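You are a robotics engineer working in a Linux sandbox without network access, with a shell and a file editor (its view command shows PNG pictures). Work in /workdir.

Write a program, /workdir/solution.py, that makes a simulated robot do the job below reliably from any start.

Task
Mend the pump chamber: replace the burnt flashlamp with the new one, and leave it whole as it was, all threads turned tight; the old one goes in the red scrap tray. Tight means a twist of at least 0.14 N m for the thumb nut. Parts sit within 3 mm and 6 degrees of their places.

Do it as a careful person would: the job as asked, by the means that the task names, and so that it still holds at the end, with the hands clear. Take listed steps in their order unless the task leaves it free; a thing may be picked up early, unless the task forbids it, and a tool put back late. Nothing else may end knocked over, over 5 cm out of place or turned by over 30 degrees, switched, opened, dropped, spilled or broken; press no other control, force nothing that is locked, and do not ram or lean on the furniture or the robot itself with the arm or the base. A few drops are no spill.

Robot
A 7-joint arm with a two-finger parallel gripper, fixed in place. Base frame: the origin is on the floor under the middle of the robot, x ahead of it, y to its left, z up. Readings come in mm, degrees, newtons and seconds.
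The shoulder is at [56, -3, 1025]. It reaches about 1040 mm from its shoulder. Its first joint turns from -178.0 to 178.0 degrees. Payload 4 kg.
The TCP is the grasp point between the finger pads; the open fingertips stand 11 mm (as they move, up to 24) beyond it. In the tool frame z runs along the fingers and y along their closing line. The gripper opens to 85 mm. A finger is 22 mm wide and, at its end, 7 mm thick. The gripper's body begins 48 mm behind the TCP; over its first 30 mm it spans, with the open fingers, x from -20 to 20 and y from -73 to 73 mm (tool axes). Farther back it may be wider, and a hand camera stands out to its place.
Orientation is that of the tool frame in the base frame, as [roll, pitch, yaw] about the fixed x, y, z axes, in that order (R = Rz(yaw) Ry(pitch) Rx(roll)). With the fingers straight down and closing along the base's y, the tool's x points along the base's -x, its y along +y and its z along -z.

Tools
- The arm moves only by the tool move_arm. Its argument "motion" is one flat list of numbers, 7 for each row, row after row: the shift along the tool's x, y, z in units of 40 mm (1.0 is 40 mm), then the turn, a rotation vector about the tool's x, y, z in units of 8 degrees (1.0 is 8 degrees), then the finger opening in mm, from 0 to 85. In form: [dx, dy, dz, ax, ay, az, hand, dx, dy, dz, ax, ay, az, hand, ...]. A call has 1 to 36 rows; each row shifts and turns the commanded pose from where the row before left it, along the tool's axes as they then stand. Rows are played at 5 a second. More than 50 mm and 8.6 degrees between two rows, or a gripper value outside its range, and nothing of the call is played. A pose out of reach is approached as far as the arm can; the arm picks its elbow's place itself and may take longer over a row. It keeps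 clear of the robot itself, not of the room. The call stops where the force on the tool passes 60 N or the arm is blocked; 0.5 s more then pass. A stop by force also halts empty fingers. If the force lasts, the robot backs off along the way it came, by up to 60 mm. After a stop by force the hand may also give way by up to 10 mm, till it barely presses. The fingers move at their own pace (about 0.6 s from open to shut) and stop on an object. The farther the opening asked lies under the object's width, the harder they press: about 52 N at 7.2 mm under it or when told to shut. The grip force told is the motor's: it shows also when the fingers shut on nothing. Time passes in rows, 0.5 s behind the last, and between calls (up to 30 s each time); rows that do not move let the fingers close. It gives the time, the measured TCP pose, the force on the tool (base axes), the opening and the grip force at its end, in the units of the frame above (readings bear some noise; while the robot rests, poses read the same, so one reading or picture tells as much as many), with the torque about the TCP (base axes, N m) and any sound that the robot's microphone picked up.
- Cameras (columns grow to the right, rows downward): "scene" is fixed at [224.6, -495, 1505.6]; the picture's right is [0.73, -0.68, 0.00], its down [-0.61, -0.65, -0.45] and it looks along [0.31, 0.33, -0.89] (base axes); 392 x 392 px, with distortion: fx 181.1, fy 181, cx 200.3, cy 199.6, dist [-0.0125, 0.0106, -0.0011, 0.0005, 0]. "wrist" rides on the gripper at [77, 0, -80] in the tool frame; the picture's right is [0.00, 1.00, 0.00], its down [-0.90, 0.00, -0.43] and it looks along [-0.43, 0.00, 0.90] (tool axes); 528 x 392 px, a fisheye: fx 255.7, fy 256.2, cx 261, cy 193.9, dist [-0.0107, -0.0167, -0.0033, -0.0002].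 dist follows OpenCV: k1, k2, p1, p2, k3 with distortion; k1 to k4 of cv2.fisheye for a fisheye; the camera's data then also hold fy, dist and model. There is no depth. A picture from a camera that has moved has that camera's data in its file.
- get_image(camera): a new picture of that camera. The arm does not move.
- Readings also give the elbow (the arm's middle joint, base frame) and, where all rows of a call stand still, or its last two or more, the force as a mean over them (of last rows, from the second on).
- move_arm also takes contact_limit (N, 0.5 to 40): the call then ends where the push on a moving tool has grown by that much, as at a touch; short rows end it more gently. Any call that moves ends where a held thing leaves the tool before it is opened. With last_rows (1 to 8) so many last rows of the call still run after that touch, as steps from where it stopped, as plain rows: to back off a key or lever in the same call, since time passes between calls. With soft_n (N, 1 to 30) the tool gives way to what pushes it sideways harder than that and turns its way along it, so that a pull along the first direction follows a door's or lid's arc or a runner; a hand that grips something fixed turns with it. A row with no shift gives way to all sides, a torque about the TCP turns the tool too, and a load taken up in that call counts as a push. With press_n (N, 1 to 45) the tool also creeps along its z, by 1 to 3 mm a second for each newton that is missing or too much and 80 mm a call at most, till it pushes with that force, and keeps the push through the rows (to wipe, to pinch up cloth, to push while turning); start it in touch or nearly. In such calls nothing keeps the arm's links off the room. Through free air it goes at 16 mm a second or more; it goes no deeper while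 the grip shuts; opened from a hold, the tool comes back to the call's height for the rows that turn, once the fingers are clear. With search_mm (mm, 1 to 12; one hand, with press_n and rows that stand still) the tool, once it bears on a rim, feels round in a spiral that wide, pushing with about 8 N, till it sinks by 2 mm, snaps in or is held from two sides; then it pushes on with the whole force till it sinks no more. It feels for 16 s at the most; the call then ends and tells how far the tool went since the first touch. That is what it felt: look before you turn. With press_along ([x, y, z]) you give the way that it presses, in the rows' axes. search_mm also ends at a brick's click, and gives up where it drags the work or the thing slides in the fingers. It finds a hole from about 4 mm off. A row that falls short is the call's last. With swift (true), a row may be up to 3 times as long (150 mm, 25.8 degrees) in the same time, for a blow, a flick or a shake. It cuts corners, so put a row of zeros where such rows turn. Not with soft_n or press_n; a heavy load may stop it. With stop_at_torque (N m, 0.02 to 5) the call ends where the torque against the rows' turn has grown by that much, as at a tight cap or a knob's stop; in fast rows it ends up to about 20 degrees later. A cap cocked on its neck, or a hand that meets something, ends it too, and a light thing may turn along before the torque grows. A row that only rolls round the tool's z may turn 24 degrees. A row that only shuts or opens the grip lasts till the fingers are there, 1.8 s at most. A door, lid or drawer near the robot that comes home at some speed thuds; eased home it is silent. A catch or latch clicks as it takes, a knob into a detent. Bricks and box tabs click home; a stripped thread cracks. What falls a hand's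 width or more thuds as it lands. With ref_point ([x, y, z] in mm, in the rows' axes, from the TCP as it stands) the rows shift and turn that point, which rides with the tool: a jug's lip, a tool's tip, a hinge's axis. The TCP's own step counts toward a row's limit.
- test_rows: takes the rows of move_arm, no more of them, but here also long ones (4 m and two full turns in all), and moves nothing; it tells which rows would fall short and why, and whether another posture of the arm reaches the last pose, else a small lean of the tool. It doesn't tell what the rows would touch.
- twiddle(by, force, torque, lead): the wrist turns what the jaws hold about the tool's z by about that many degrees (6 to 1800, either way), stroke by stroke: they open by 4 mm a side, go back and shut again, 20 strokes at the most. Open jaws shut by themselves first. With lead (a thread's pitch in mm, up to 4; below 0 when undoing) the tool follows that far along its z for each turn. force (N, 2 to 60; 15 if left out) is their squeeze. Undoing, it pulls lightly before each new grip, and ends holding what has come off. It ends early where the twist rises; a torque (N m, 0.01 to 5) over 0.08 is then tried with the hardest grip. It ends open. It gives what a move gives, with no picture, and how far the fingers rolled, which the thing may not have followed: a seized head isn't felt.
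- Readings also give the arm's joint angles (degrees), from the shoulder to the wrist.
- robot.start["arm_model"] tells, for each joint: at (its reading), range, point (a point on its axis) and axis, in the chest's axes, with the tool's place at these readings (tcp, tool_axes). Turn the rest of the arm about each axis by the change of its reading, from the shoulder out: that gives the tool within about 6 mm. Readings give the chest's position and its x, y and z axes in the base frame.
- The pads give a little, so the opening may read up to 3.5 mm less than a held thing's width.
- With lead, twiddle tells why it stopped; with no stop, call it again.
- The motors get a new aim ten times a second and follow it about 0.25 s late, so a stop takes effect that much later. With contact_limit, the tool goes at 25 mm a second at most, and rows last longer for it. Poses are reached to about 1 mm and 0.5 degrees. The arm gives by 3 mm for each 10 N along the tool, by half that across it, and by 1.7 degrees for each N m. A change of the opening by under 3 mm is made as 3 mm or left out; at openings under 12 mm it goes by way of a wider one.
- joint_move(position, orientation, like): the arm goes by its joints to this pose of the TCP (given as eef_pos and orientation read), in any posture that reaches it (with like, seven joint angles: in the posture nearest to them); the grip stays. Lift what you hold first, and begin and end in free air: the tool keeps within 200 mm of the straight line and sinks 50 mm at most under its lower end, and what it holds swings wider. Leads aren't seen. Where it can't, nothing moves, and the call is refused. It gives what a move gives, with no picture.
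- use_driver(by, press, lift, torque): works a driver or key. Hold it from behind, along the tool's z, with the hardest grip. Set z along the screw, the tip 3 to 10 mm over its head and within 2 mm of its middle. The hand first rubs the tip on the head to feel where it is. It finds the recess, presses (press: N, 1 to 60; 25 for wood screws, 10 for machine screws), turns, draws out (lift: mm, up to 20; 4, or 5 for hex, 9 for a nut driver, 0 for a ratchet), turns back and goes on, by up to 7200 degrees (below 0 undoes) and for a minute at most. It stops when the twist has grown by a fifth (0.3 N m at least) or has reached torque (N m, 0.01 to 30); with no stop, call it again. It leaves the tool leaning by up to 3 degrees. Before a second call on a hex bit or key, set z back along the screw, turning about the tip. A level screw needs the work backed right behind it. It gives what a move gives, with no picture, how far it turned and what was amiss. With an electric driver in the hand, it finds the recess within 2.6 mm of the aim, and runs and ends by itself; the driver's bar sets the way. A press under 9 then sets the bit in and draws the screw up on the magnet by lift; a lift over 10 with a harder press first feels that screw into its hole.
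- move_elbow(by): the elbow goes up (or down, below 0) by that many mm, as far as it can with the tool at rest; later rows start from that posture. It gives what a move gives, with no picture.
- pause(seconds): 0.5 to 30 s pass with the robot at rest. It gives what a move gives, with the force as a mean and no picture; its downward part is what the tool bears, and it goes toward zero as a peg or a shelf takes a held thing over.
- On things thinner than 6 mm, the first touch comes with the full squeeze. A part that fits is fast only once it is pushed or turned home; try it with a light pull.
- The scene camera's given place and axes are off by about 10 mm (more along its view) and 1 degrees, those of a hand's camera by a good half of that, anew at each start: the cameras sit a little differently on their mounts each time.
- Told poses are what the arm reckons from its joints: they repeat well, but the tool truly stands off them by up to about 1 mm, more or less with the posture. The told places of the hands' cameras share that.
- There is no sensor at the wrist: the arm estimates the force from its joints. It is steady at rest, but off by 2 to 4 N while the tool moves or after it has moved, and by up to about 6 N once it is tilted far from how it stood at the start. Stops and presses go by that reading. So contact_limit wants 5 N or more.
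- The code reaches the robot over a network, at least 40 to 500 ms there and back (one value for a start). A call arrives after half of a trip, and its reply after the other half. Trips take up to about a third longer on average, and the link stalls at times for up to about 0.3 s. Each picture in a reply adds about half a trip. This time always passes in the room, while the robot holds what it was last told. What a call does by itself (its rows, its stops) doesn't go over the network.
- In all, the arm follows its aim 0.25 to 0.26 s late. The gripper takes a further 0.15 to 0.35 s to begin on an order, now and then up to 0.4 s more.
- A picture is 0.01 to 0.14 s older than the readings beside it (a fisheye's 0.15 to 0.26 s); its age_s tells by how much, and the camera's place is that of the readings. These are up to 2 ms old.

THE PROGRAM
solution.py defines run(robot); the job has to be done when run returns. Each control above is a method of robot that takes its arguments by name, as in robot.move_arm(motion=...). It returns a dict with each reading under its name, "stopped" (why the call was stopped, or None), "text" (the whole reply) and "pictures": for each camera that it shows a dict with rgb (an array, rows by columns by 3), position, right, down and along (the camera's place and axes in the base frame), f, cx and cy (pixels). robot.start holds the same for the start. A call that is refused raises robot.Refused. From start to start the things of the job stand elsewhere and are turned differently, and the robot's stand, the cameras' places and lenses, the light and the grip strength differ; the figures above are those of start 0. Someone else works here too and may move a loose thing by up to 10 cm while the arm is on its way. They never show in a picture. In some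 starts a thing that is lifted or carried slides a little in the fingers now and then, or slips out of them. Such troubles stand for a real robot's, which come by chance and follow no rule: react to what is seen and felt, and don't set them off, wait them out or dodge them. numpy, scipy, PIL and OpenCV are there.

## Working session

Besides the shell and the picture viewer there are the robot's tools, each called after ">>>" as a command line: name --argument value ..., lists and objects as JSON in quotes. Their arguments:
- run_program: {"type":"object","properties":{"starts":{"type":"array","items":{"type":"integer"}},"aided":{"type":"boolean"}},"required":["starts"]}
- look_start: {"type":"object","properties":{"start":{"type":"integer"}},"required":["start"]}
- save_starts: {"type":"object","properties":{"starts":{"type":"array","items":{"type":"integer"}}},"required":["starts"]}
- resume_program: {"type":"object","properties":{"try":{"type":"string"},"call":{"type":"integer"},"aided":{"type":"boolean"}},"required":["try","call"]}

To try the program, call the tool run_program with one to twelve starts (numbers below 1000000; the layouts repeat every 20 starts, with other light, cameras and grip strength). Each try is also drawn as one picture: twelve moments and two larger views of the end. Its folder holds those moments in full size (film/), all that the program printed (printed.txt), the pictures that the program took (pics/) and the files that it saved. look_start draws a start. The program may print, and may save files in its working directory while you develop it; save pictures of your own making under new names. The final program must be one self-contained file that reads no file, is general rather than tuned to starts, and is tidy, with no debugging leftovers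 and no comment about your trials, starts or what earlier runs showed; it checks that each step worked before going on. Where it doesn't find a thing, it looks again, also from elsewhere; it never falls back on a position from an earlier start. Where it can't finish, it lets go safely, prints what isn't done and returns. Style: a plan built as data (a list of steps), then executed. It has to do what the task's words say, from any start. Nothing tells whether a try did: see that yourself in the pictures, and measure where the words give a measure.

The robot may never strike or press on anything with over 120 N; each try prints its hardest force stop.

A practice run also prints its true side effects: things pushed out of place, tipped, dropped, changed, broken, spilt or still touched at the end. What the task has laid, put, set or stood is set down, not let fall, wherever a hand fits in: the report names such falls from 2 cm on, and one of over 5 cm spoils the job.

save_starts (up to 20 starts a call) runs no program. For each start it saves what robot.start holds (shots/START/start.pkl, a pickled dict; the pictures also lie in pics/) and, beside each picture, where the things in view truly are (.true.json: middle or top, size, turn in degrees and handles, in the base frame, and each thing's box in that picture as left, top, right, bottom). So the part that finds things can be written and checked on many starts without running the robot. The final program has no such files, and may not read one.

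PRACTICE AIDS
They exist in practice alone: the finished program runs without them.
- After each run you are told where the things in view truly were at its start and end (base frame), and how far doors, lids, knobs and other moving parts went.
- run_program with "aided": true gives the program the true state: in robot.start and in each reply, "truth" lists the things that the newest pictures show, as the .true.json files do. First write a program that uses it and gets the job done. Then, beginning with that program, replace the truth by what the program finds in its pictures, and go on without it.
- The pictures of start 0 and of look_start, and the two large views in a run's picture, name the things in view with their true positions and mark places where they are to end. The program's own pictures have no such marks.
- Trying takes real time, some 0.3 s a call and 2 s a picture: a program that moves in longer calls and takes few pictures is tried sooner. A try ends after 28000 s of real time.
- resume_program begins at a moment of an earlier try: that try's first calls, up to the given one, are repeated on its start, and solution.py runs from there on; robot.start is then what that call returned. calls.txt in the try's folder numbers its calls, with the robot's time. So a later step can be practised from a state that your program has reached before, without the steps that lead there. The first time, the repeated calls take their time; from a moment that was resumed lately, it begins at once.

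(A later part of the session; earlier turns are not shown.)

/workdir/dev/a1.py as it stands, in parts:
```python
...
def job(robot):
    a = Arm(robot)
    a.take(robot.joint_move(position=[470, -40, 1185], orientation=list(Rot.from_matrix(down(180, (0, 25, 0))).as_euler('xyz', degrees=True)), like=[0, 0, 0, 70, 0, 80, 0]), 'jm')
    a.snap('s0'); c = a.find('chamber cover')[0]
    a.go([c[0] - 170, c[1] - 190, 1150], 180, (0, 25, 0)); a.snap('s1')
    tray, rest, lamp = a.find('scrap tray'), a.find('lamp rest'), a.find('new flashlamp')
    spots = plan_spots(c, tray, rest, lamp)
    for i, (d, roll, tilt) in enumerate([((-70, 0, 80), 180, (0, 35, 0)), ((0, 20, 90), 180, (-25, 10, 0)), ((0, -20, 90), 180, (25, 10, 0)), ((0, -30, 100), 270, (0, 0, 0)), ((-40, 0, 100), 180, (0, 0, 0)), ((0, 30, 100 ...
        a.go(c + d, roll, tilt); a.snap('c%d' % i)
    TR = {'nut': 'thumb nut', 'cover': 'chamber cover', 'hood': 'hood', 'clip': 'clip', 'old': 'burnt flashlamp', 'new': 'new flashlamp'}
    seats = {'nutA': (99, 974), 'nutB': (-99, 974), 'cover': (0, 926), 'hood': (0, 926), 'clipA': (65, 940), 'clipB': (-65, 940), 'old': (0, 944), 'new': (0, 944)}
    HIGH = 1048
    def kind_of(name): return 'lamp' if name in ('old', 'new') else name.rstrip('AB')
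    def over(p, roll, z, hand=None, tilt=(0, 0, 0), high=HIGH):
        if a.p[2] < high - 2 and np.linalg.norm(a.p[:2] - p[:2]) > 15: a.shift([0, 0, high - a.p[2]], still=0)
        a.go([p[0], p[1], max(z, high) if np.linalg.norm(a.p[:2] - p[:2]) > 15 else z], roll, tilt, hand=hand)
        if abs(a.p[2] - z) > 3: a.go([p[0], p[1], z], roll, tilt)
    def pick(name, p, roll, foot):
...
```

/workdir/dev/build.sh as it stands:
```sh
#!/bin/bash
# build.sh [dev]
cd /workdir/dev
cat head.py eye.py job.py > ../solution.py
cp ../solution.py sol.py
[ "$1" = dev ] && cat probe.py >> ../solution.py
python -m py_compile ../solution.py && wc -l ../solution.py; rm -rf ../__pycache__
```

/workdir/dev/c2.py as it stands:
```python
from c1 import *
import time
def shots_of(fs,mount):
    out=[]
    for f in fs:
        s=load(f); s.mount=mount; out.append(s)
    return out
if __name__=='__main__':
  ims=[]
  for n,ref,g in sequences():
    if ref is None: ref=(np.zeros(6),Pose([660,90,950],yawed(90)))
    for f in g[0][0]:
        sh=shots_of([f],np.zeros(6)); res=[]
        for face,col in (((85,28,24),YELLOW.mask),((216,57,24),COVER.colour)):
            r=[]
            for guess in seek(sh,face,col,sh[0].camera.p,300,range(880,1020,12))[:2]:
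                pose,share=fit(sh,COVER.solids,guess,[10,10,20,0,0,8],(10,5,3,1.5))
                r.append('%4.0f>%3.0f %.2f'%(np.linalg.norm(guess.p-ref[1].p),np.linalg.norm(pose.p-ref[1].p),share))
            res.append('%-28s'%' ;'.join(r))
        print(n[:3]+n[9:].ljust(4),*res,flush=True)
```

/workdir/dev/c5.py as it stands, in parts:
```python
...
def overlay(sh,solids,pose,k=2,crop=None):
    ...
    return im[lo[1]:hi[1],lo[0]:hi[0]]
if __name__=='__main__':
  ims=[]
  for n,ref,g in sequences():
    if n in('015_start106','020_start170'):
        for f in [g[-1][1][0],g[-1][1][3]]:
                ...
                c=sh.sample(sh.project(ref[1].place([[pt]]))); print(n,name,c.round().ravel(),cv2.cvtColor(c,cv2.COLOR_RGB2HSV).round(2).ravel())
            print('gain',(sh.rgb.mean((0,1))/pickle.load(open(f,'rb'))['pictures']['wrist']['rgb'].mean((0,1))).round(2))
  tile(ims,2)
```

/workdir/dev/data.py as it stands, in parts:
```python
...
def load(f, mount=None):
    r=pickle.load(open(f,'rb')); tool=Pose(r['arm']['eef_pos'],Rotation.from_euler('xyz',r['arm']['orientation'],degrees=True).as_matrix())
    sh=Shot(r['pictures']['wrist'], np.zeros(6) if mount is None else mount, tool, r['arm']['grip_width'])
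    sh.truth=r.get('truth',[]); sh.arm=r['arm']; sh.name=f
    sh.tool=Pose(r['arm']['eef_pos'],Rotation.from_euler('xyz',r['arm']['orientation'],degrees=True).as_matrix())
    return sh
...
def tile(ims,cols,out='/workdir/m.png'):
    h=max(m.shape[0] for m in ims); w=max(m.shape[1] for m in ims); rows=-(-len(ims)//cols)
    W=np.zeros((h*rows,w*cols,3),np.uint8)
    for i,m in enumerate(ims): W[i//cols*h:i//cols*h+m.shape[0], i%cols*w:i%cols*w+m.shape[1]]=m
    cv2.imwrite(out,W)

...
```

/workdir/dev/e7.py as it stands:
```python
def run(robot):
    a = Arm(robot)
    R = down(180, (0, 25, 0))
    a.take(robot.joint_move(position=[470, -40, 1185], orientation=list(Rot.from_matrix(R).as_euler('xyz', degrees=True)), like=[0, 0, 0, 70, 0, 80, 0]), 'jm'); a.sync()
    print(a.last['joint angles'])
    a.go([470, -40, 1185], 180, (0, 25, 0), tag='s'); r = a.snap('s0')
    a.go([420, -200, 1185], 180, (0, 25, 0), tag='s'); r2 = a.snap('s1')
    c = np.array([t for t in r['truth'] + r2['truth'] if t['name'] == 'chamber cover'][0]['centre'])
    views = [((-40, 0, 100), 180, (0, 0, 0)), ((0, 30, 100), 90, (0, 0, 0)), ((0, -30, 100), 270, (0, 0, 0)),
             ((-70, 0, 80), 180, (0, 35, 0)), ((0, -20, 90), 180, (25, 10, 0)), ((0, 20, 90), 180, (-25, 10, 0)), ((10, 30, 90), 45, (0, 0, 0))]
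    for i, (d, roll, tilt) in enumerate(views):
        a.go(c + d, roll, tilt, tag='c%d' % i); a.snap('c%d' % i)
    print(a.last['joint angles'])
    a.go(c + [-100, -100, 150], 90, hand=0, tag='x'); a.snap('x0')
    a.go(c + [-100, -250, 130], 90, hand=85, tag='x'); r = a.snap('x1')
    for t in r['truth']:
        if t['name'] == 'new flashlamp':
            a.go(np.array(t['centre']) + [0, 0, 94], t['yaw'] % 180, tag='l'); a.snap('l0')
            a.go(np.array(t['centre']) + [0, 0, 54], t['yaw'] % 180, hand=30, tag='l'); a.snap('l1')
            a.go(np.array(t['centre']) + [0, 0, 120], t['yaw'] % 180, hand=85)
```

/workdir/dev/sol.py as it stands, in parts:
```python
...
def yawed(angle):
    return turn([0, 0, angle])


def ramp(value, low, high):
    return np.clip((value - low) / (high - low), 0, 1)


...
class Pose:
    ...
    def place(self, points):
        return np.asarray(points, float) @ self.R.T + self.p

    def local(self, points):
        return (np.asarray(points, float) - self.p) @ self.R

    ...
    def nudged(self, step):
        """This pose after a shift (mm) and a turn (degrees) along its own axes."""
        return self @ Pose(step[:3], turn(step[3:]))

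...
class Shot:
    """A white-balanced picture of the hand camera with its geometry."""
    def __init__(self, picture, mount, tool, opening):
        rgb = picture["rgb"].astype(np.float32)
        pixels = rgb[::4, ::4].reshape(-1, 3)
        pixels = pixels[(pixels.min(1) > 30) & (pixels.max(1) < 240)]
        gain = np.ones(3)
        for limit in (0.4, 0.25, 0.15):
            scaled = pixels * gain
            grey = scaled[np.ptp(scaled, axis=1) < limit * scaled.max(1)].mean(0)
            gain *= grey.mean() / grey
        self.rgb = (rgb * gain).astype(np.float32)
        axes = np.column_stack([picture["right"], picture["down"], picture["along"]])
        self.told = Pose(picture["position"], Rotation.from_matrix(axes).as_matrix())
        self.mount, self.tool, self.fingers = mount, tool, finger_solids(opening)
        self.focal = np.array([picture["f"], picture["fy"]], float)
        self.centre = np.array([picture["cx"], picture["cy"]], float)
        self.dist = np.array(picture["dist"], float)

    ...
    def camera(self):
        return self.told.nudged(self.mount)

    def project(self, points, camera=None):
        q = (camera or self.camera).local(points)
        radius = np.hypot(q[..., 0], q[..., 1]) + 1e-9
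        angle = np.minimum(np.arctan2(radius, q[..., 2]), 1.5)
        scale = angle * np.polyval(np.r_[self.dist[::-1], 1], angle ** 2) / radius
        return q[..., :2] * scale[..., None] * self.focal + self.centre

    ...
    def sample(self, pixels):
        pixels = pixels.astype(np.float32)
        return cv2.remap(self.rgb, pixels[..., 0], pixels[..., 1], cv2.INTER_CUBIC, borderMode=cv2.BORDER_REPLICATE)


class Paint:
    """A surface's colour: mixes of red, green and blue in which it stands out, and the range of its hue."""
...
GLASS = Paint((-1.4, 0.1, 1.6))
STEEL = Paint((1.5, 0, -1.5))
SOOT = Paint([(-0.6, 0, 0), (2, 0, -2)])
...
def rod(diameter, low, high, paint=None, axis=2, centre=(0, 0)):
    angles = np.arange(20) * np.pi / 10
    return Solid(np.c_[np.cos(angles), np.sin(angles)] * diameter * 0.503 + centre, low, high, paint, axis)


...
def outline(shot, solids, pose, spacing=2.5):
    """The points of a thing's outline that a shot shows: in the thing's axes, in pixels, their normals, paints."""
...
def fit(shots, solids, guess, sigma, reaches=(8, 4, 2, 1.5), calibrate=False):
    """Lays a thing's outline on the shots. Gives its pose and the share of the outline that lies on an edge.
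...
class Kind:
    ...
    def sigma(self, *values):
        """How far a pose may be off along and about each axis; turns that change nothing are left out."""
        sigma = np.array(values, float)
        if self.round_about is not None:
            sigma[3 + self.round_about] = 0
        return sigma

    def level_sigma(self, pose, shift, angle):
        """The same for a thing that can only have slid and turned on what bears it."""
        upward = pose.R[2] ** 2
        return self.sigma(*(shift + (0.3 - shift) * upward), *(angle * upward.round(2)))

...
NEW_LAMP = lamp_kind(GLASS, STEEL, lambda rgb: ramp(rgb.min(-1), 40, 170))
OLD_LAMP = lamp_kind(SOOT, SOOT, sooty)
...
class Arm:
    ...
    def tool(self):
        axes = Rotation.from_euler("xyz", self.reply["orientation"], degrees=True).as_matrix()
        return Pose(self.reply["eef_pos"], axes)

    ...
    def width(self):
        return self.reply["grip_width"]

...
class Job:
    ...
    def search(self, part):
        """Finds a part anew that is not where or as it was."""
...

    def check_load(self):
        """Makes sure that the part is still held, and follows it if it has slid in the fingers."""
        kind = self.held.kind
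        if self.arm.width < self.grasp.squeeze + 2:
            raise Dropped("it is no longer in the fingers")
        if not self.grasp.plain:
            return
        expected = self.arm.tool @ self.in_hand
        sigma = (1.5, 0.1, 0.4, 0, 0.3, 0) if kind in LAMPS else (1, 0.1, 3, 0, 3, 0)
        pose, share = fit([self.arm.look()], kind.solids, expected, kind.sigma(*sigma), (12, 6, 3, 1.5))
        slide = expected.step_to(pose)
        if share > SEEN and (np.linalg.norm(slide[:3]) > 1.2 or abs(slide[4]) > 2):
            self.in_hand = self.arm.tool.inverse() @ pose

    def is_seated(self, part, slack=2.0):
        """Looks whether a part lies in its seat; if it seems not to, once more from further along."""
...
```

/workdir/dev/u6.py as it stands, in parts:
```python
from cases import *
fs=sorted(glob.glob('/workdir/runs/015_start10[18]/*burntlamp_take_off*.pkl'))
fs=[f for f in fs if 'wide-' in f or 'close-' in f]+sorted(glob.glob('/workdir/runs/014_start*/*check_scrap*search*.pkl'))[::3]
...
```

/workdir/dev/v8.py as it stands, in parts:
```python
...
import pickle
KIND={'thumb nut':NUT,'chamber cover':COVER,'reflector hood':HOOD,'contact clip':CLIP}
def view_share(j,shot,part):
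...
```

View /workdir/m.png

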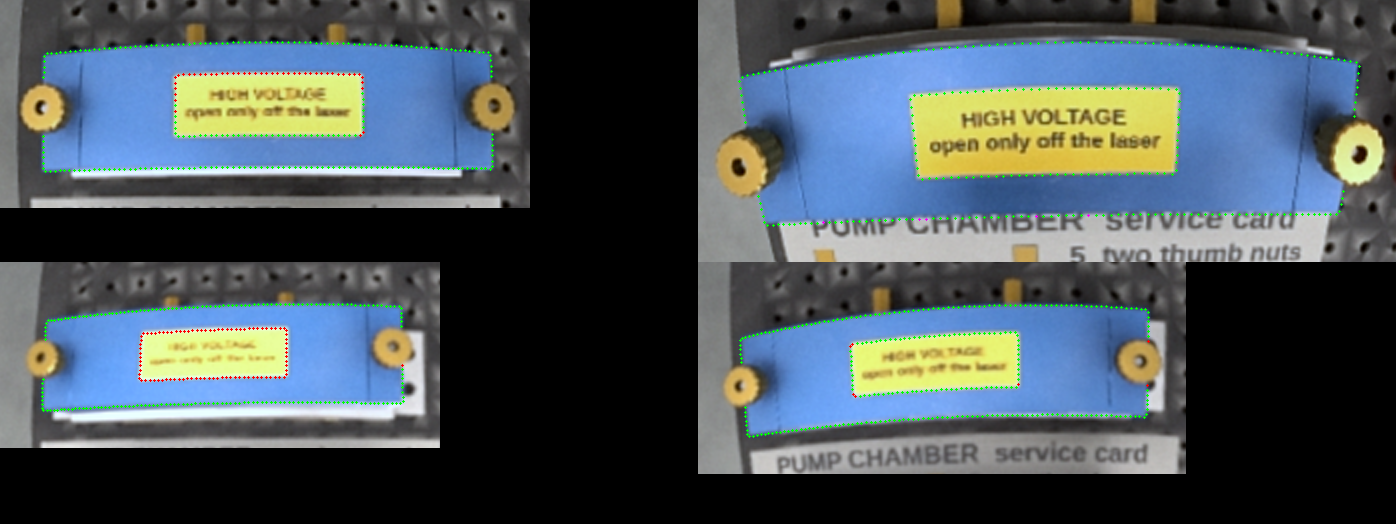

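```bash
cd /workdir/dev; python - <<'EOF'
import re
p='eye.py'; s=open(p).read()
s=s.replace("""        self.rgb = (rgb * gain).astype(np.float32)
""","""        balanced, blown_out = rgb * gain, ramp(rgb, 238, 252)
        self.rgb = (balanced + blown_out * (balanced.max(-1, keepdims=True) - balanced)).astype(np.float32)
""")
open(p,'w').write(s)
EOF
cp sol.py sol_v4.py; cp job.py job_v4.py; ./build.sh
cat > c6.py <<'EOF'
from c5 import *
import sol_v4
ims=[]
fs=[sorted(glob.glob(f'/workdir/runs/{n}/*put_on-newlamp*is_seated.pkl'))[0] for n in ('020_start170','020_start130','020_start131','020_start150','020_start124','017_start72','017_start127','017_start123')]
for f in fs:
    r=pickle.load(open(f,'rb')); sh=load(f); old=sol_v4.Shot(r['pictures']['wrist'],r['mount'],sh.tool,r['arm']['grip_width'])
    raw=r['pictures']['wrist']['rgb'].astype(float)
    row=[]
    for im in (raw,old.rgb,sh.rgb):
        c=im[60:250,235:295]
        g=c.mean(-1,keepdims=True); 
        row.append(c)
    for im in (old.rgb,sh.rgb):
        c=im[60:250,235:295]; row.append(np.repeat((128+4*(c[...,2:]-c[...,:1])),3,-1))
    ims.append(cv2.resize(np.clip(np.hstack(row),0,255).astype(np.uint8)[:,:,::-1],None,fx=1.5,fy=1.5,interpolation=cv2.INTER_CUBIC))
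    print(f.split('/')[-2],(old.rgb.mean((0,1))/raw.mean((0,1))).round(2), raw[100:140,230:238].mean((0,1)).round(), raw[100:140,230:238].std((0,1)).round(1))
tile(ims,4)
EOF
python c6.py
```

```text
1644 ../solution.py
020_start170 [0.91 1.   1.11] [136. 122. 107.] [9.3 8.8 8.4]
020_start130 [1.02 0.97 1.01] [110. 114. 106.] [3.2 3.5 3.5]
020_start131 [0.96 0.99 1.05] [100.  95.  86.] [19.1 18.8 17.5]
020_start150 [0.94 0.99 1.09] [117. 109.  94.] [5.  5.  5.1]
020_start124 [0.93 1.   1.08] [109.  99.  88.] [28.  26.6 24.3]
017_start72 [0.95 0.99 1.07] [113. 106.  94.] [5.  4.9 4.7]
017_start127 [1. 1. 1.] [123. 123. 120.] [6.  6.2 6.4]
017_start123 [0.95 0.99 1.07] [131. 124. 112.] [9.9 9.6 9. ]
```

View /workdir/m.png

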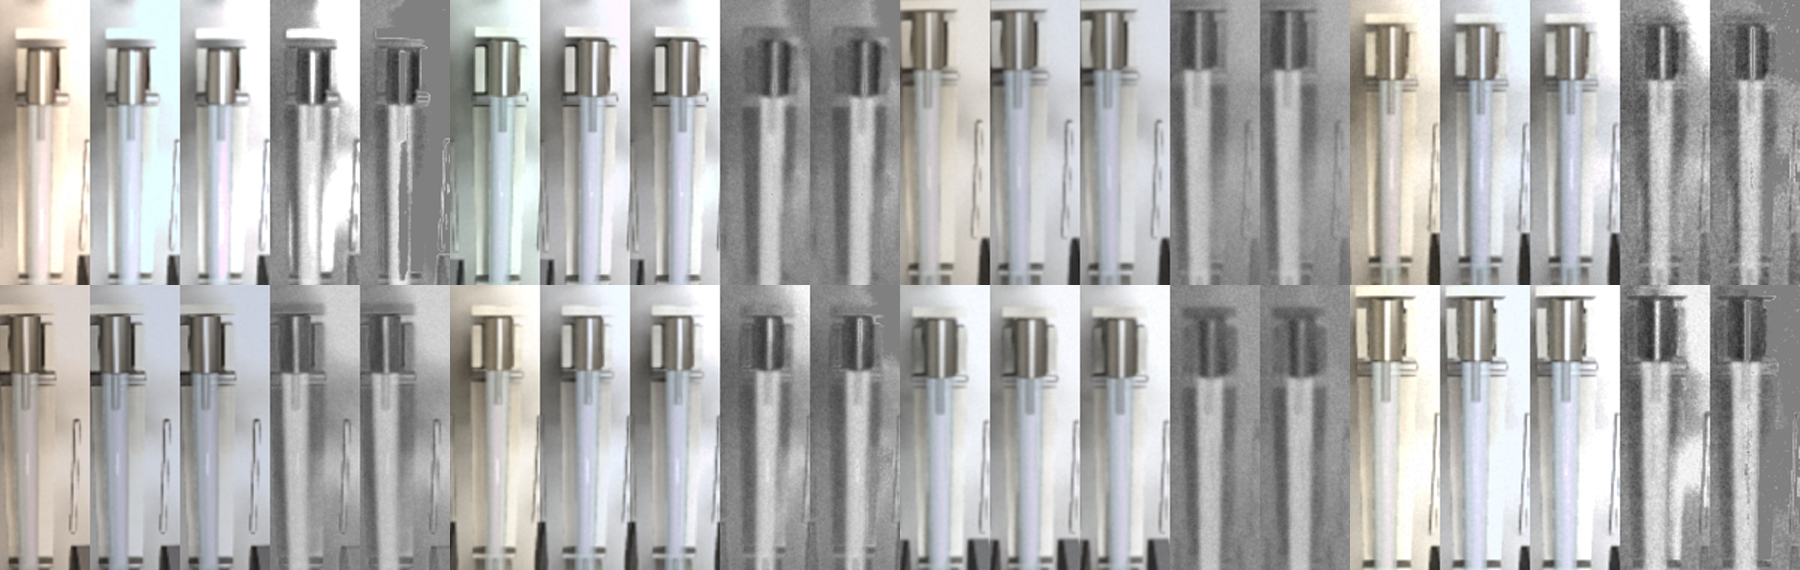

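```bash
cd /workdir/dev; cat > bench.py <<'EOF'
# close-up fits on recorded pictures, started from the truth plus an offset: bench.py module part-filter [runs]
import pickle,glob,re,sys,os,importlib,numpy as np
from scipy.spatial.transform import Rotation
TN={'newlamp':'new flashlamp','burntlamp':'burnt flashlamp','leftnut':'thumb nut','rightnut':'thumb nut','cover':'chamber cover','hood':'reflector hood','leftclip':'contact clip','rightclip':'contact clip'}
def items(part,runs=('016','017','020','021','022','023')):
    for f in sorted(glob.glob('/workdir/runs/0*_start*/*.pkl')):
        b=os.path.basename(f)
        if f.split('/')[-2][:3] not in runs: continue
        m=re.match(r'\d+_(take_off|put_on|scrap)-(\w+?)_(.*)\.pkl',b)
        if not m or not re.search(part,m.group(2)): continue
        stage=m.group(3).split('-')[-1]
        if stage in('confirm','check_load','is_seated','pick_up'): yield f,m.group(1),m.group(2),stage
def case(M,f,name):
    r=pickle.load(open(f,'rb')); tool=M.Pose(r['arm']['eef_pos'],Rotation.from_euler('xyz',r['arm']['orientation'],degrees=True).as_matrix())
    ts=[t for t in r.get('truth',[]) if t['name']==TN[name] and 'centre' in t]
    if not ts or tool.R[2,2]>-0.99: return None
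    t=min(ts,key=lambda t:np.linalg.norm((t['centre']-tool.p)[:2]))
    if t.get('tilt',0)>1 or np.linalg.norm((t['centre']-tool.p)[:2])>50: return None
    kind={'newlamp':M.NEW_LAMP,'burntlamp':M.OLD_LAMP,'cover':M.COVER,'hood':M.HOOD}.get(name) or (M.NUT if 'nut' in name else M.CLIP)
    yaw=t['yaw'] if kind is not M.NUT else np.degrees(np.arctan2(-tool.R[1,0],-tool.R[0,0]))
    return M.Shot(r['pictures']['wrist'],r['mount'],tool,r['arm']['grip_width']),kind,M.Pose(t['centre'],M.yawed(yaw))
def one(M,sh,kind,true,stage,off):
    L=kind in M.LAMPS; g=true.nudged([off,0,0,0,0,0])
    if stage=='confirm': p,s=M.fit([sh],kind.solids,g,kind.level_sigma(g,4,3))
    elif stage=='check_load': p,s=M.fit([sh],kind.solids,g,kind.sigma(*((1.5,0.5,0.4,0,0.3,0.3) if L else (1,0.5,3,0,3,0.3))),(12,6,3,1.5))
    elif stage=='pick_up': p,s=M.fit([sh],kind.solids,g,kind.sigma(1.5,1,0.5,0,0,0.3),(6,3,2,1.5))
    else: p,s=M.fit([sh],kind.solids,g,kind.sigma(1,1,1,0,0.5,1) if L else kind.sigma(0.7,1,3,2,2,1))
    return true.local(p.p),s
if __name__=='__main__':
    mods=[importlib.import_module(m) for m in sys.argv[1].split(',')]; R={}
    for f,step,name,stage in items(sys.argv[2]):
        for M in mods:
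            c=case(M,f,name)
            if c is None: continue
            for off in (-2,2):
                e,s=one(M,*c,stage,off); R.setdefault((re.sub('left|right','',name),step,stage,M.__name__),[]).append((*e,s,f))
    for k,v in sorted(R.items()):
        a=np.array([x[:4] for x in v]); w=np.argsort(a[:,3])[0]; x=np.abs(a[:,0]).argmax()
        sh=lambda i:v[i][4].split('/')[-2].replace('_start','-')+'/'+v[i][4].split('/')[-1][:3]
        print('%-9s %-8s %-10s %-6s n%4d'%(*k,len(v)),'share med %.2f p5 %.2f min %.2f'%(np.median(a[:,3]),np.percentile(a[:,3],5),a[w,3]),sh(w),'| rms',np.sqrt((a[:,:3]**2).mean(0)).round(1),'max x %.1f'%a[x,0],sh(x))
EOF
(timeout 570 python bench.py sol_v4,sol lamp > /tmp/b1.txt & timeout 570 python bench.py sol_v4,sol 'hood|clip' > /tmp/b2.txt; wait); cat /tmp/b1.txt /tmp/b2.txt
```

```text
burntlamp scrap    check_load sol    n  38 share med 0.77 p5 0.67 min 0.65 017-123/058 | rms [0.7 0.6 0.4] max x 1.6 020-150/058
burntlamp scrap    check_load sol_v4 n  38 share med 0.77 p5 0.67 min 0.65 017-123/058 | rms [0.7 0.6 0.4] max x 1.6 020-150/058
burntlamp scrap    confirm    sol    n 208 share med 0.82 p5 0.65 min 0.07 020-150/055 | rms [1.1 0.4 0.2] max x 3.1 016-72/061
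burntlamp scrap    confirm    sol_v4 n 208 share med 0.82 p5 0.65 min 0.07 020-150/055 | rms [1.1 0.4 0.2] max x 3.1 016-72/061
burntlamp scrap    pick_up    sol    n  56 share med 0.63 p5 0.14 min 0.07 016-64/056 | rms [1.5 0.6 0.3] max x -3.2 016-79/056
burntlamp scrap    pick_up    sol_v4 n  56 share med 0.63 p5 0.14 min 0.07 016-64/056 | rms [1.5 0.6 0.3] max x -3.2 016-79/056
newlamp   put_on   check_load sol    n  52 share med 0.44 p5 0.29 min 0.27 020-131/080 | rms [0.8 0.4 0.2] max x 3.1 020-170/098
newlamp   put_on   check_load sol_v4 n  52 share med 0.47 p5 0.30 min 0.27 020-131/080 | rms [0.9 0.4 0.2] max x 3.6 020-170/098
newlamp   put_on   confirm    sol    n 174 share med 0.71 p5 0.41 min 0.31 020-130/069 | rms [0.6 0.5 0.1] max x 1.6 020-150/060
newlamp   put_on   confirm    sol_v4 n 174 share med 0.70 p5 0.41 min 0.31 020-130/069 | rms [0.6 0.5 0.1] max x 1.6 020-150/060
newlamp   put_on   is_seated  sol    n  50 share med 0.57 p5 0.50 min 0.31 016-67/065 | rms [0.6 0.6 0.6] max x 1.8 020-150/065
newlamp   put_on   is_seated  sol_v4 n  50 share med 0.55 p5 0.50 min 0.31 016-67/065 | rms [0.6 0.6 0.5] max x 1.8 020-150/065
newlamp   put_on   pick_up    sol    n  54 share med 0.60 p5 0.27 min 0.00 016-62/063 | rms [0.7 0.6 0.2] max x -2.0 016-62/063
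newlamp   put_on   pick_up    sol_v4 n  54 share med 0.60 p5 0.27 min 0.00 016-62/063 | rms [0.7 0.6 0.2] max x -2.0 016-62/063
clip      put_on   check_load sol    n 382 share med 0.95 p5 0.82 min 0.64 016-67/070 | rms [0.7 0.5 0.7] max x 1.9 020-150/071
clip      put_on   check_load sol_v4 n 382 share med 0.95 p5 0.82 min 0.64 016-67/070 | rms [0.7 0.5 0.7] max x 1.9 020-150/071
clip      put_on   confirm    sol    n 418 share med 0.97 p5 0.82 min 0.62 016-79/160 | rms [0.7 0.6 0.2] max x 2.2 020-150/075
clip      put_on   confirm    sol_v4 n 418 share med 0.97 p5 0.82 min 0.62 016-79/160 | rms [0.7 0.6 0.2] max x 2.2 020-150/075
clip      put_on   is_seated  sol    n 102 share med 0.96 p5 0.87 min 0.87 017-126/071 | rms [0.7 0.4 1.3] max x -1.6 017-125/121
clip      put_on   is_seated  sol_v4 n 102 share med 0.96 p5 0.87 min 0.87 017-126/071 | rms [0.7 0.4 1.3] max x 1.6 020-170/106
clip      put_on   pick_up    sol    n 116 share med 0.93 p5 0.76 min 0.70 017-125/118 | rms [0.6 0.5 0.4] max x 1.8 020-150/077
clip      put_on   pick_up    sol_v4 n 116 share med 0.93 p5 0.76 min 0.70 017-125/118 | rms [0.6 0.5 0.4] max x 1.8 020-150/077
clip      take_off check_load sol    n 112 share med 0.89 p5 0.62 min 0.57 016-62/051 | rms [0.7 0.5 0.9] max x -1.5 017-123/045
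clip      take_off check_load sol_v4 n 112 share med 0.89 p5 0.62 min 0.57 016-62/051 | rms [0.7 0.5 0.9] max x -1.5 017-123/045
clip      take_off confirm    sol    n 466 share med 0.96 p5 0.87 min 0.83 017-124/049 | rms [0.6 0.4 0.2] max x 2.0 020-150/047
clip      take_off confirm    sol_v4 n 466 share med 0.96 p5 0.89 min 0.83 017-124/049 | rms [0.6 0.4 0.2] max x 2.0 020-150/047
clip      take_off pick_up    sol    n 118 share med 0.94 p5 0.86 min 0.83 017-122/044 | rms [0.6 0.4 0.5] max x 1.7 020-150/050
clip      take_off pick_up    sol_v4 n 118 share med 0.94 p5 0.86 min 0.83 017-122/044 | rms [0.6 0.4 0.5] max x 1.7 020-150/050
hood      put_on   check_load sol    n  62 share med 0.81 p5 0.75 min 0.72 016-67/086 | rms [0.8 0.5 0.8] max x 1.6 016-74/084
hood      put_on   check_load sol_v4 n  62 share med 0.81 p5 0.75 min 0.72 016-67/086 | rms [0.8 0.5 0.8] max x 1.7 016-74/084
hood      put_on   confirm    sol    n 146 share med 0.94 p5 0.60 min 0.46 016-67/084 | rms [0.8 0.6 0.5] max x 2.1 020-150/082
hood      put_on   confirm    sol_v4 n 146 share med 0.94 p5 0.60 min 0.46 016-67/084 | rms [0.9 0.6 0.5] max x 2.1 020-150/082
hood      put_on   is_seated  sol    n  46 share med 0.84 p5 0.76 min 0.73 016-63/083 | rms [0.7 0.6 0.9] max x 1.5 017-77/083
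hood      put_on   is_seated  sol_v4 n  46 share med 0.84 p5 0.76 min 0.73 016-63/083 | rms [0.7 0.6 0.9] max x 1.5 017-77/083
hood      put_on   pick_up    sol    n  48 share med 0.83 p5 0.56 min 0.52 020-130/091 | rms [0.9 0.6 0.7] max x 2.1 020-150/083
hood      put_on   pick_up    sol_v4 n  48 share med 0.83 p5 0.56 min 0.52 020-130/091 | rms [0.9 0.6 0.7] max x 2.1 020-150/083
hood      take_off check_load sol    n  58 share med 0.84 p5 0.62 min 0.55 020-130/039 | rms [0.9 0.5 0.8] max x 2.1 020-150/039
hood      take_off check_load sol_v4 n  58 share med 0.84 p5 0.62 min 0.55 020-130/039 | rms [0.9 0.5 0.8] max x 2.1 020-150/039
hood      take_off confirm    sol    n 232 share med 0.81 p5 0.61 min 0.48 016-67/037 | rms [0.8 0.4 0.5] max x 2.2 020-150/037
hood      take_off confirm    sol_v4 n 232 share med 0.82 p5 0.61 min 0.48 016-67/037 | rms [0.8 0.4 0.6] max x 2.2 020-150/037
hood      take_off pick_up    sol    n  58 share med 0.67 p5 0.50 min 0.50 016-64/038 | rms [0.8 0.5 0.7] max x 2.2 020-150/038
hood      take_off pick_up    sol_v4 n  58 share med 0.67 p5 0.51 min 0.50 016-64/038 | rms [0.8 0.5 0.7] max x 2.2 020-150/038
```

```bash
cd /workdir/dev; cat > c7.py <<'EOF'
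from c5 import *
import bench, sol
def show(specs,k=3,cols=8):
    ims=[]
    for s in specs:
        run,rest=s.split('-'); st,n=rest.split('/'); f=glob.glob(f'/workdir/runs/{run}_start{st}/{n}_*.pkl')[0]
        m=re.match(r'\d+_(take_off|put_on|scrap)-(\w+?)_(.*)\.pkl',os.path.basename(f))
        sh,kind,true=bench.case(sol,f,m.group(2))
        p,share=fit([sh],kind.solids,true,kind.sigma(1,1,0.5,0,0,0.5),(4,2,1.5))
        im=np.ascontiguousarray(overlay(sh,kind.solids,p,k)); cv2.putText(im,'%s %.2f'%(s,share),(2,14),0,0.5,(0,255,255),1); ims.append(im)
    tile(ims,cols)
if __name__=='__main__': show(sys.argv[1:])
EOF
python c7.py 020-131/080 020-170/098 020-130/069 016-67/065 016-62/063 020-150/055 016-64/056 016-72/061
```

```text
(no output)
```

View /workdir/m.png

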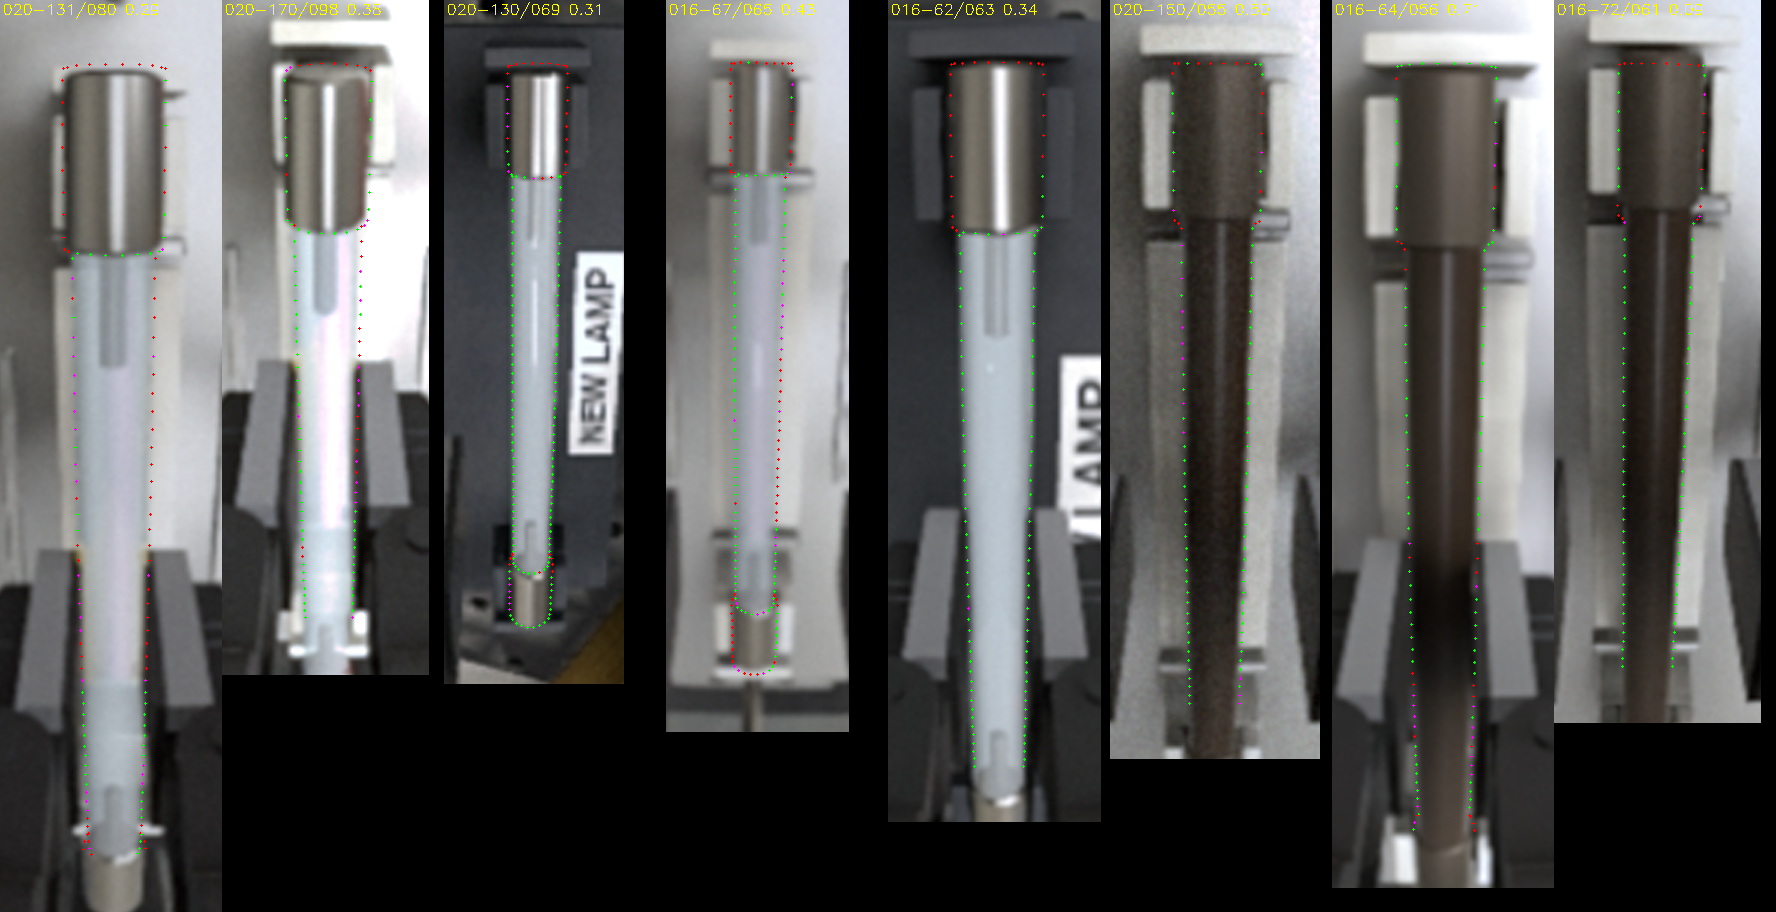

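```bash
cd /workdir/dev; cat > c8.py <<'EOF'
from c5 import *
import bench, sol
C={}
for f,step,name,stage in bench.items('lamp'):
    c=bench.case(sol,f,name)
    if c is None: continue
    sh,kind,true=c
    true,_=fit([sh],kind.solids,true,kind.sigma(1,1,0.3,0,0,0.5),(4,2,1.5))
    where='chamber' if np.linalg.norm((true.p-sh.__dict__.setdefault('ch',Pose(*pickle.load(open(f,'rb'))['chamber'])).p)[:2])<10 else 'away'
    C.setdefault((name,where),[]).append((sh,true,stage,f))
pickle.dump(C,open('/tmp/lamps.pkl','wb'))
for k,v in C.items():
    print(k,len(v))
    D=[];E=[];F=[]
    for sh,true,stage,f in v:
        pts,px,nr,_=outline(sh,[rod(10,-55,55,GLASS,0)],true)[0]
        side=(np.abs(pts[:,0])<50)&(true.place(pts)-sh.tool.p)@(sh.tool.R[:,0])>0 if 0 else (np.abs(pts[:,0])<50)&(sh.tool.local(true.place(pts))[:,0]>15)
        d=(sh.sample((px-1.5*nr)[None])-sh.sample((px+1.5*nr)[None]))[0]
        for s in (-1,1): D.append(np.median(d[side&(pts[:,1]*s>0)],0))
        s=np.sign(true.local(sh.camera.p)[0]); y=np.linspace(-3.5,3.5,7)
        at=lambda x:sh.sample(sh.project(true.place(np.c_[np.full(7,s*x),y,np.sqrt(30-y*y)]))[None])[0].mean(0)
        E.append(at(53)-at(57)); F.append(at(75)-at(78.5))
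    for n,X in (('side in-out',D),('glass-cap',E),('cap-beyond',F)):
        X=np.array(X); X=X[~np.isnan(X).any(1)]; Y=np.c_[X.mean(1),X[:,2]-X[:,0],X[:,1]-(X[:,0]+X[:,2])/2]
        print('  ',n,'lum, B-R, G-mid  p5',np.percentile(Y,5,0).round(),'med',np.median(Y,0).round(),'p95',np.percentile(Y,95,0).round())
EOF
sed -i 's/^pickle.dump(C.*//' c8.py; python c8.py
```

```text
('burntlamp', 'chamber') 112
   side in-out lum, B-R, G-mid  p5 [-155.  -17.   -2.] med [-100.   -7.   -1.] p95 [-37.   0.  -0.]
   glass-cap lum, B-R, G-mid  p5 [-20.  -1.  -2.] med [-16.   1.  -2.] p95 [-11.   3.  -1.]
   cap-beyond lum, B-R, G-mid  p5 [-170.  -17.   -2.] med [-148.  -13.   -1.] p95 [-78.  -7.   0.]
('burntlamp', 'away') 39
   side in-out lum, B-R, G-mid  p5 [-59.  25.  13.] med [-34.  63.  34.] p95 [ 5. 90. 44.]
   glass-cap lum, B-R, G-mid  p5 [-20.  -2.  -3.] med [-16.  -0.  -2.] p95 [-11.   4.  -1.]
   cap-beyond lum, B-R, G-mid  p5 [-41.  48.  30.] med [-14.  69.  41.] p95 [ 8. 97. 52.]
('newlamp', 'away') 114
   side in-out lum, B-R, G-mid  p5 [81.  4. -1.] med [94.  7.  1.] p95 [112.  12.   2.]
   glass-cap lum, B-R, G-mid  p5 [ 9. 18. -2.] med [38. 26. -0.] p95 [52. 30.  1.]
   cap-beyond lum, B-R, G-mid  p5 [ 55. -19.  -0.] med [ 84. -16.   1.] p95 [110.  -9.   2.]
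('newlamp', 'chamber') 51
   side in-out lum, B-R, G-mid  p5 [-40.   3.  -3.] med [-11.  15.  -0.] p95 [30. 21.  3.]
   glass-cap lum, B-R, G-mid  p5 [34. 20. -2.] med [48. 24. -1.] p95 [70. 28. -0.]
   cap-beyond lum, B-R, G-mid  p5 [-87. -10.  -2.] med [-69.  -5.  -0.] p95 [-10.  -1.   2.]
```

```bash
cd /workdir/dev; cat > c9.py <<'EOF'
from c5 import *
import bench, sol
from dataclasses import replace
def K(base,glass,caps,d=10): 
    return replace(base,solids=[rod(d,-55,55,glass,0),rod(12,-77,-55,caps,0),rod(12,55,77,caps,0)])
G2=Paint([(-1.7,0,1.7),(-1.4,0.1,1.6)]); G3=Paint([(-2,0,2),(-0.9,0.1,1.1)])
S2=Paint([(-1,0,0),(2,0,-2)]); S3=Paint([(-0.5,-0.5,0),(-1,0.5,0.5),(2,0,-2)])
V={'newlamp':{'now':NEW_LAMP,'nocap':K(NEW_LAMP,GLASS,None),'G2':K(NEW_LAMP,G2,None),'G3':K(NEW_LAMP,G3,None),'G2+cap':K(NEW_LAMP,G2,STEEL)},
   'burntlamp':{'now':OLD_LAMP,'S2':K(OLD_LAMP,S2,None),'S2+cap':K(OLD_LAMP,S2,SOOT),'S3':K(OLD_LAMP,S3,None)}}
R={}
for f,step,name,stage in bench.items(sys.argv[1]):
    c=bench.case(sol,f,name)
    if c is None: continue
    sh,kind,true=c
    where='chamber' if np.linalg.norm((true.p-pickle.load(open(f,'rb'))['chamber'][0])[:2])<10 else 'away'
    for vn,k in V[name].items():
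        sol.LAMPS=(k,)
        a=[bench.one(sol,sh,k,true,stage,off) for off in (-3,3)]
        w=[bench.one(sol,sh,k,true.nudged(o),stage,0) for o in ([18,0,0,0,0,0],[-18,0,0,0,0,0],[0,14,0,0,0,0],[0,-14,0,0,0,0])]
        R.setdefault((where,stage,vn),[]).append((min(a[0][1],a[1][1]),max(abs(a[0][0][0]),abs(a[1][0][0])),abs(a[0][0][0]-a[1][0][0]),max([s for (e,s),o in zip(w,([18,0],[-18,0],[0,14],[0,-14])) if np.linalg.norm(e[:2]+o)>4]+[0])))
for k,v in sorted(R.items()):
    a=np.array(v); print('%-8s %-10s %-7s n%3d'%(*k,len(a)),'share med %.2f p10 %.2f min %.2f'%(np.median(a[:,0]),np.percentile(a[:,0],10),a[:,0].min()),'| |x| max %.1f'%a[:,1].max(),'spread med %.1f max %.1f'%(np.median(a[:,2]),a[:,2].max()),'| false p90 %.2f max %.2f'%(np.percentile(a[:,3],90),a[:,3].max()))
EOF
(timeout 570 python c9.py newlamp > /tmp/b1.txt & timeout 570 python c9.py burnt > /tmp/b2.txt; wait); cat /tmp/b1.txt; echo; cat /tmp/b2.txt
```

```text
away     confirm    G2      n 87 share med 0.73 p10 0.53 min 0.39 | |x| max 3.6 spread med 0.4 max 6.1 | false p90 1.00 max 1.00
away     confirm    G2+cap  n 87 share med 0.69 p10 0.42 min 0.24 | |x| max 1.6 spread med 0.0 max 1.4 | false p90 0.18 max 0.32
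away     confirm    G3      n 87 share med 0.75 p10 0.55 min 0.50 | |x| max 4.0 spread med 0.4 max 6.4 | false p90 1.00 max 1.00
away     confirm    nocap   n 87 share med 0.68 p10 0.52 min 0.39 | |x| max 3.6 spread med 0.4 max 6.4 | false p90 1.00 max 1.00
away     confirm    now     n 87 share med 0.69 p10 0.42 min 0.24 | |x| max 1.6 spread med 0.0 max 1.4 | false p90 0.18 max 0.32
away     pick_up    G2      n 27 share med 0.54 p10 0.46 min 0.20 | |x| max 3.8 spread med 4.8 max 6.0 | false p90 1.00 max 1.00
away     pick_up    G2+cap  n 27 share med 0.13 p10 0.01 min 0.00 | |x| max 3.6 spread med 1.7 max 4.2 | false p90 0.10 max 0.11
away     pick_up    G3      n 27 share med 0.61 p10 0.43 min 0.20 | |x| max 3.5 spread med 4.6 max 6.0 | false p90 1.00 max 1.00
away     pick_up    nocap   n 27 share med 0.51 p10 0.37 min 0.20 | |x| max 3.8 spread med 5.0 max 6.0 | false p90 1.00 max 1.00
away     pick_up    now     n 27 share med 0.13 p10 0.01 min 0.00 | |x| max 3.6 spread med 1.7 max 4.2 | false p90 0.10 max 0.11
chamber  check_load G2      n 26 share med 0.52 p10 0.35 min 0.00 | |x| max 3.9 spread med 5.1 max 6.3 | false p90 0.80 max 0.84
chamber  check_load G2+cap  n 26 share med 0.51 p10 0.39 min 0.35 | |x| max 3.2 spread med 0.1 max 2.9 | false p90 0.32 max 0.40
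chamber  check_load G3      n 26 share med 0.53 p10 0.09 min 0.04 | |x| max 3.9 spread med 5.2 max 6.1 | false p90 0.82 max 0.85
chamber  check_load nocap   n 26 share med 0.43 p10 0.22 min 0.00 | |x| max 3.9 spread med 4.8 max 6.3 | false p90 0.70 max 0.78
chamber  check_load now     n 26 share med 0.43 p10 0.31 min 0.24 | |x| max 3.2 spread med 0.1 max 3.0 | false p90 0.30 max 0.39
chamber  is_seated  G2      n 25 share med 0.51 p10 0.36 min 0.35 | |x| max 3.4 spread med 4.4 max 6.1 | false p90 0.70 max 0.80
chamber  is_seated  G2+cap  n 25 share med 0.66 p10 0.47 min 0.25 | |x| max 2.0 spread med 0.4 max 1.7 | false p90 0.23 max 0.27
chamber  is_seated  G3      n 25 share med 0.52 p10 0.42 min 0.23 | |x| max 3.4 spread med 4.3 max 6.3 | false p90 0.69 max 0.85
chamber  is_seated  nocap   n 25 share med 0.51 p10 0.35 min 0.14 | |x| max 3.4 spread med 4.3 max 6.1 | false p90 0.53 max 0.73
chamber  is_seated  now     n 25 share med 0.54 p10 0.47 min 0.20 | |x| max 2.0 spread med 0.4 max 1.7 | false p90 0.23 max 0.29

away     check_load S2      n 19 share med 0.43 p10 0.01 min 0.01 | |x| max 3.2 spread med 5.9 max 6.0 | false p90 0.84 max 0.94
away     check_load S2+cap  n 19 share med 0.74 p10 0.56 min 0.24 | |x| max 1.6 spread med 0.1 max 2.1 | false p90 0.55 max 0.61
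away     check_load S3      n 19 share med 0.49 p10 0.01 min 0.01 | |x| max 3.1 spread med 5.9 max 6.1 | false p90 0.84 max 0.90
away     check_load now     n 19 share med 0.77 p10 0.69 min 0.50 | |x| max 1.8 spread med 0.1 max 2.9 | false p90 0.55 max 0.56
away     confirm    S2      n 20 share med 0.77 p10 0.21 min 0.01 | |x| max 4.9 spread med 0.3 max 6.3 | false p90 0.99 max 0.99
away     confirm    S2+cap  n 20 share med 0.68 p10 0.60 min 0.56 | |x| max 1.1 spread med 0.0 max 0.0 | false p90 0.57 max 0.66
away     confirm    S3      n 20 share med 0.78 p10 0.56 min 0.00 | |x| max 3.7 spread med 0.3 max 6.2 | false p90 0.99 max 0.99
away     confirm    now     n 20 share med 0.79 p10 0.71 min 0.65 | |x| max 1.2 spread med 0.0 max 0.1 | false p90 0.63 max 0.70
chamber  confirm    S2      n 84 share med 0.63 p10 0.06 min 0.00 | |x| max 8.2 spread med 0.4 max 11.3 | false p90 0.95 max 1.00
chamber  confirm    S2+cap  n 84 share med 0.56 p10 0.15 min 0.04 | |x| max 4.2 spread med 0.0 max 5.5 | false p90 0.32 max 0.48
chamber  confirm    S3      n 84 share med 0.63 p10 0.03 min 0.00 | |x| max 8.4 spread med 0.4 max 11.5 | false p90 0.95 max 1.00
chamber  confirm    now     n 84 share med 0.80 p10 0.15 min 0.07 | |x| max 4.3 spread med 0.0 max 7.5 | false p90 0.30 max 0.57
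chamber  pick_up    S2      n 28 share med 0.44 p10 0.05 min 0.01 | |x| max 3.6 spread med 5.3 max 6.6 | false p90 0.77 max 0.82
chamber  pick_up    S2+cap  n 28 share med 0.16 p10 0.09 min 0.04 | |x| max 4.6 spread med 4.0 max 8.5 | false p90 0.32 max 0.38
chamber  pick_up    S3      n 28 share med 0.44 p10 0.04 min 0.00 | |x| max 3.6 spread med 5.2 max 6.6 | false p90 0.77 max 0.82
chamber  pick_up    now     n 28 share med 0.15 p10 0.11 min 0.05 | |x| max 4.2 spread med 4.0 max 7.8 | false p90 0.34 max 0.41
```

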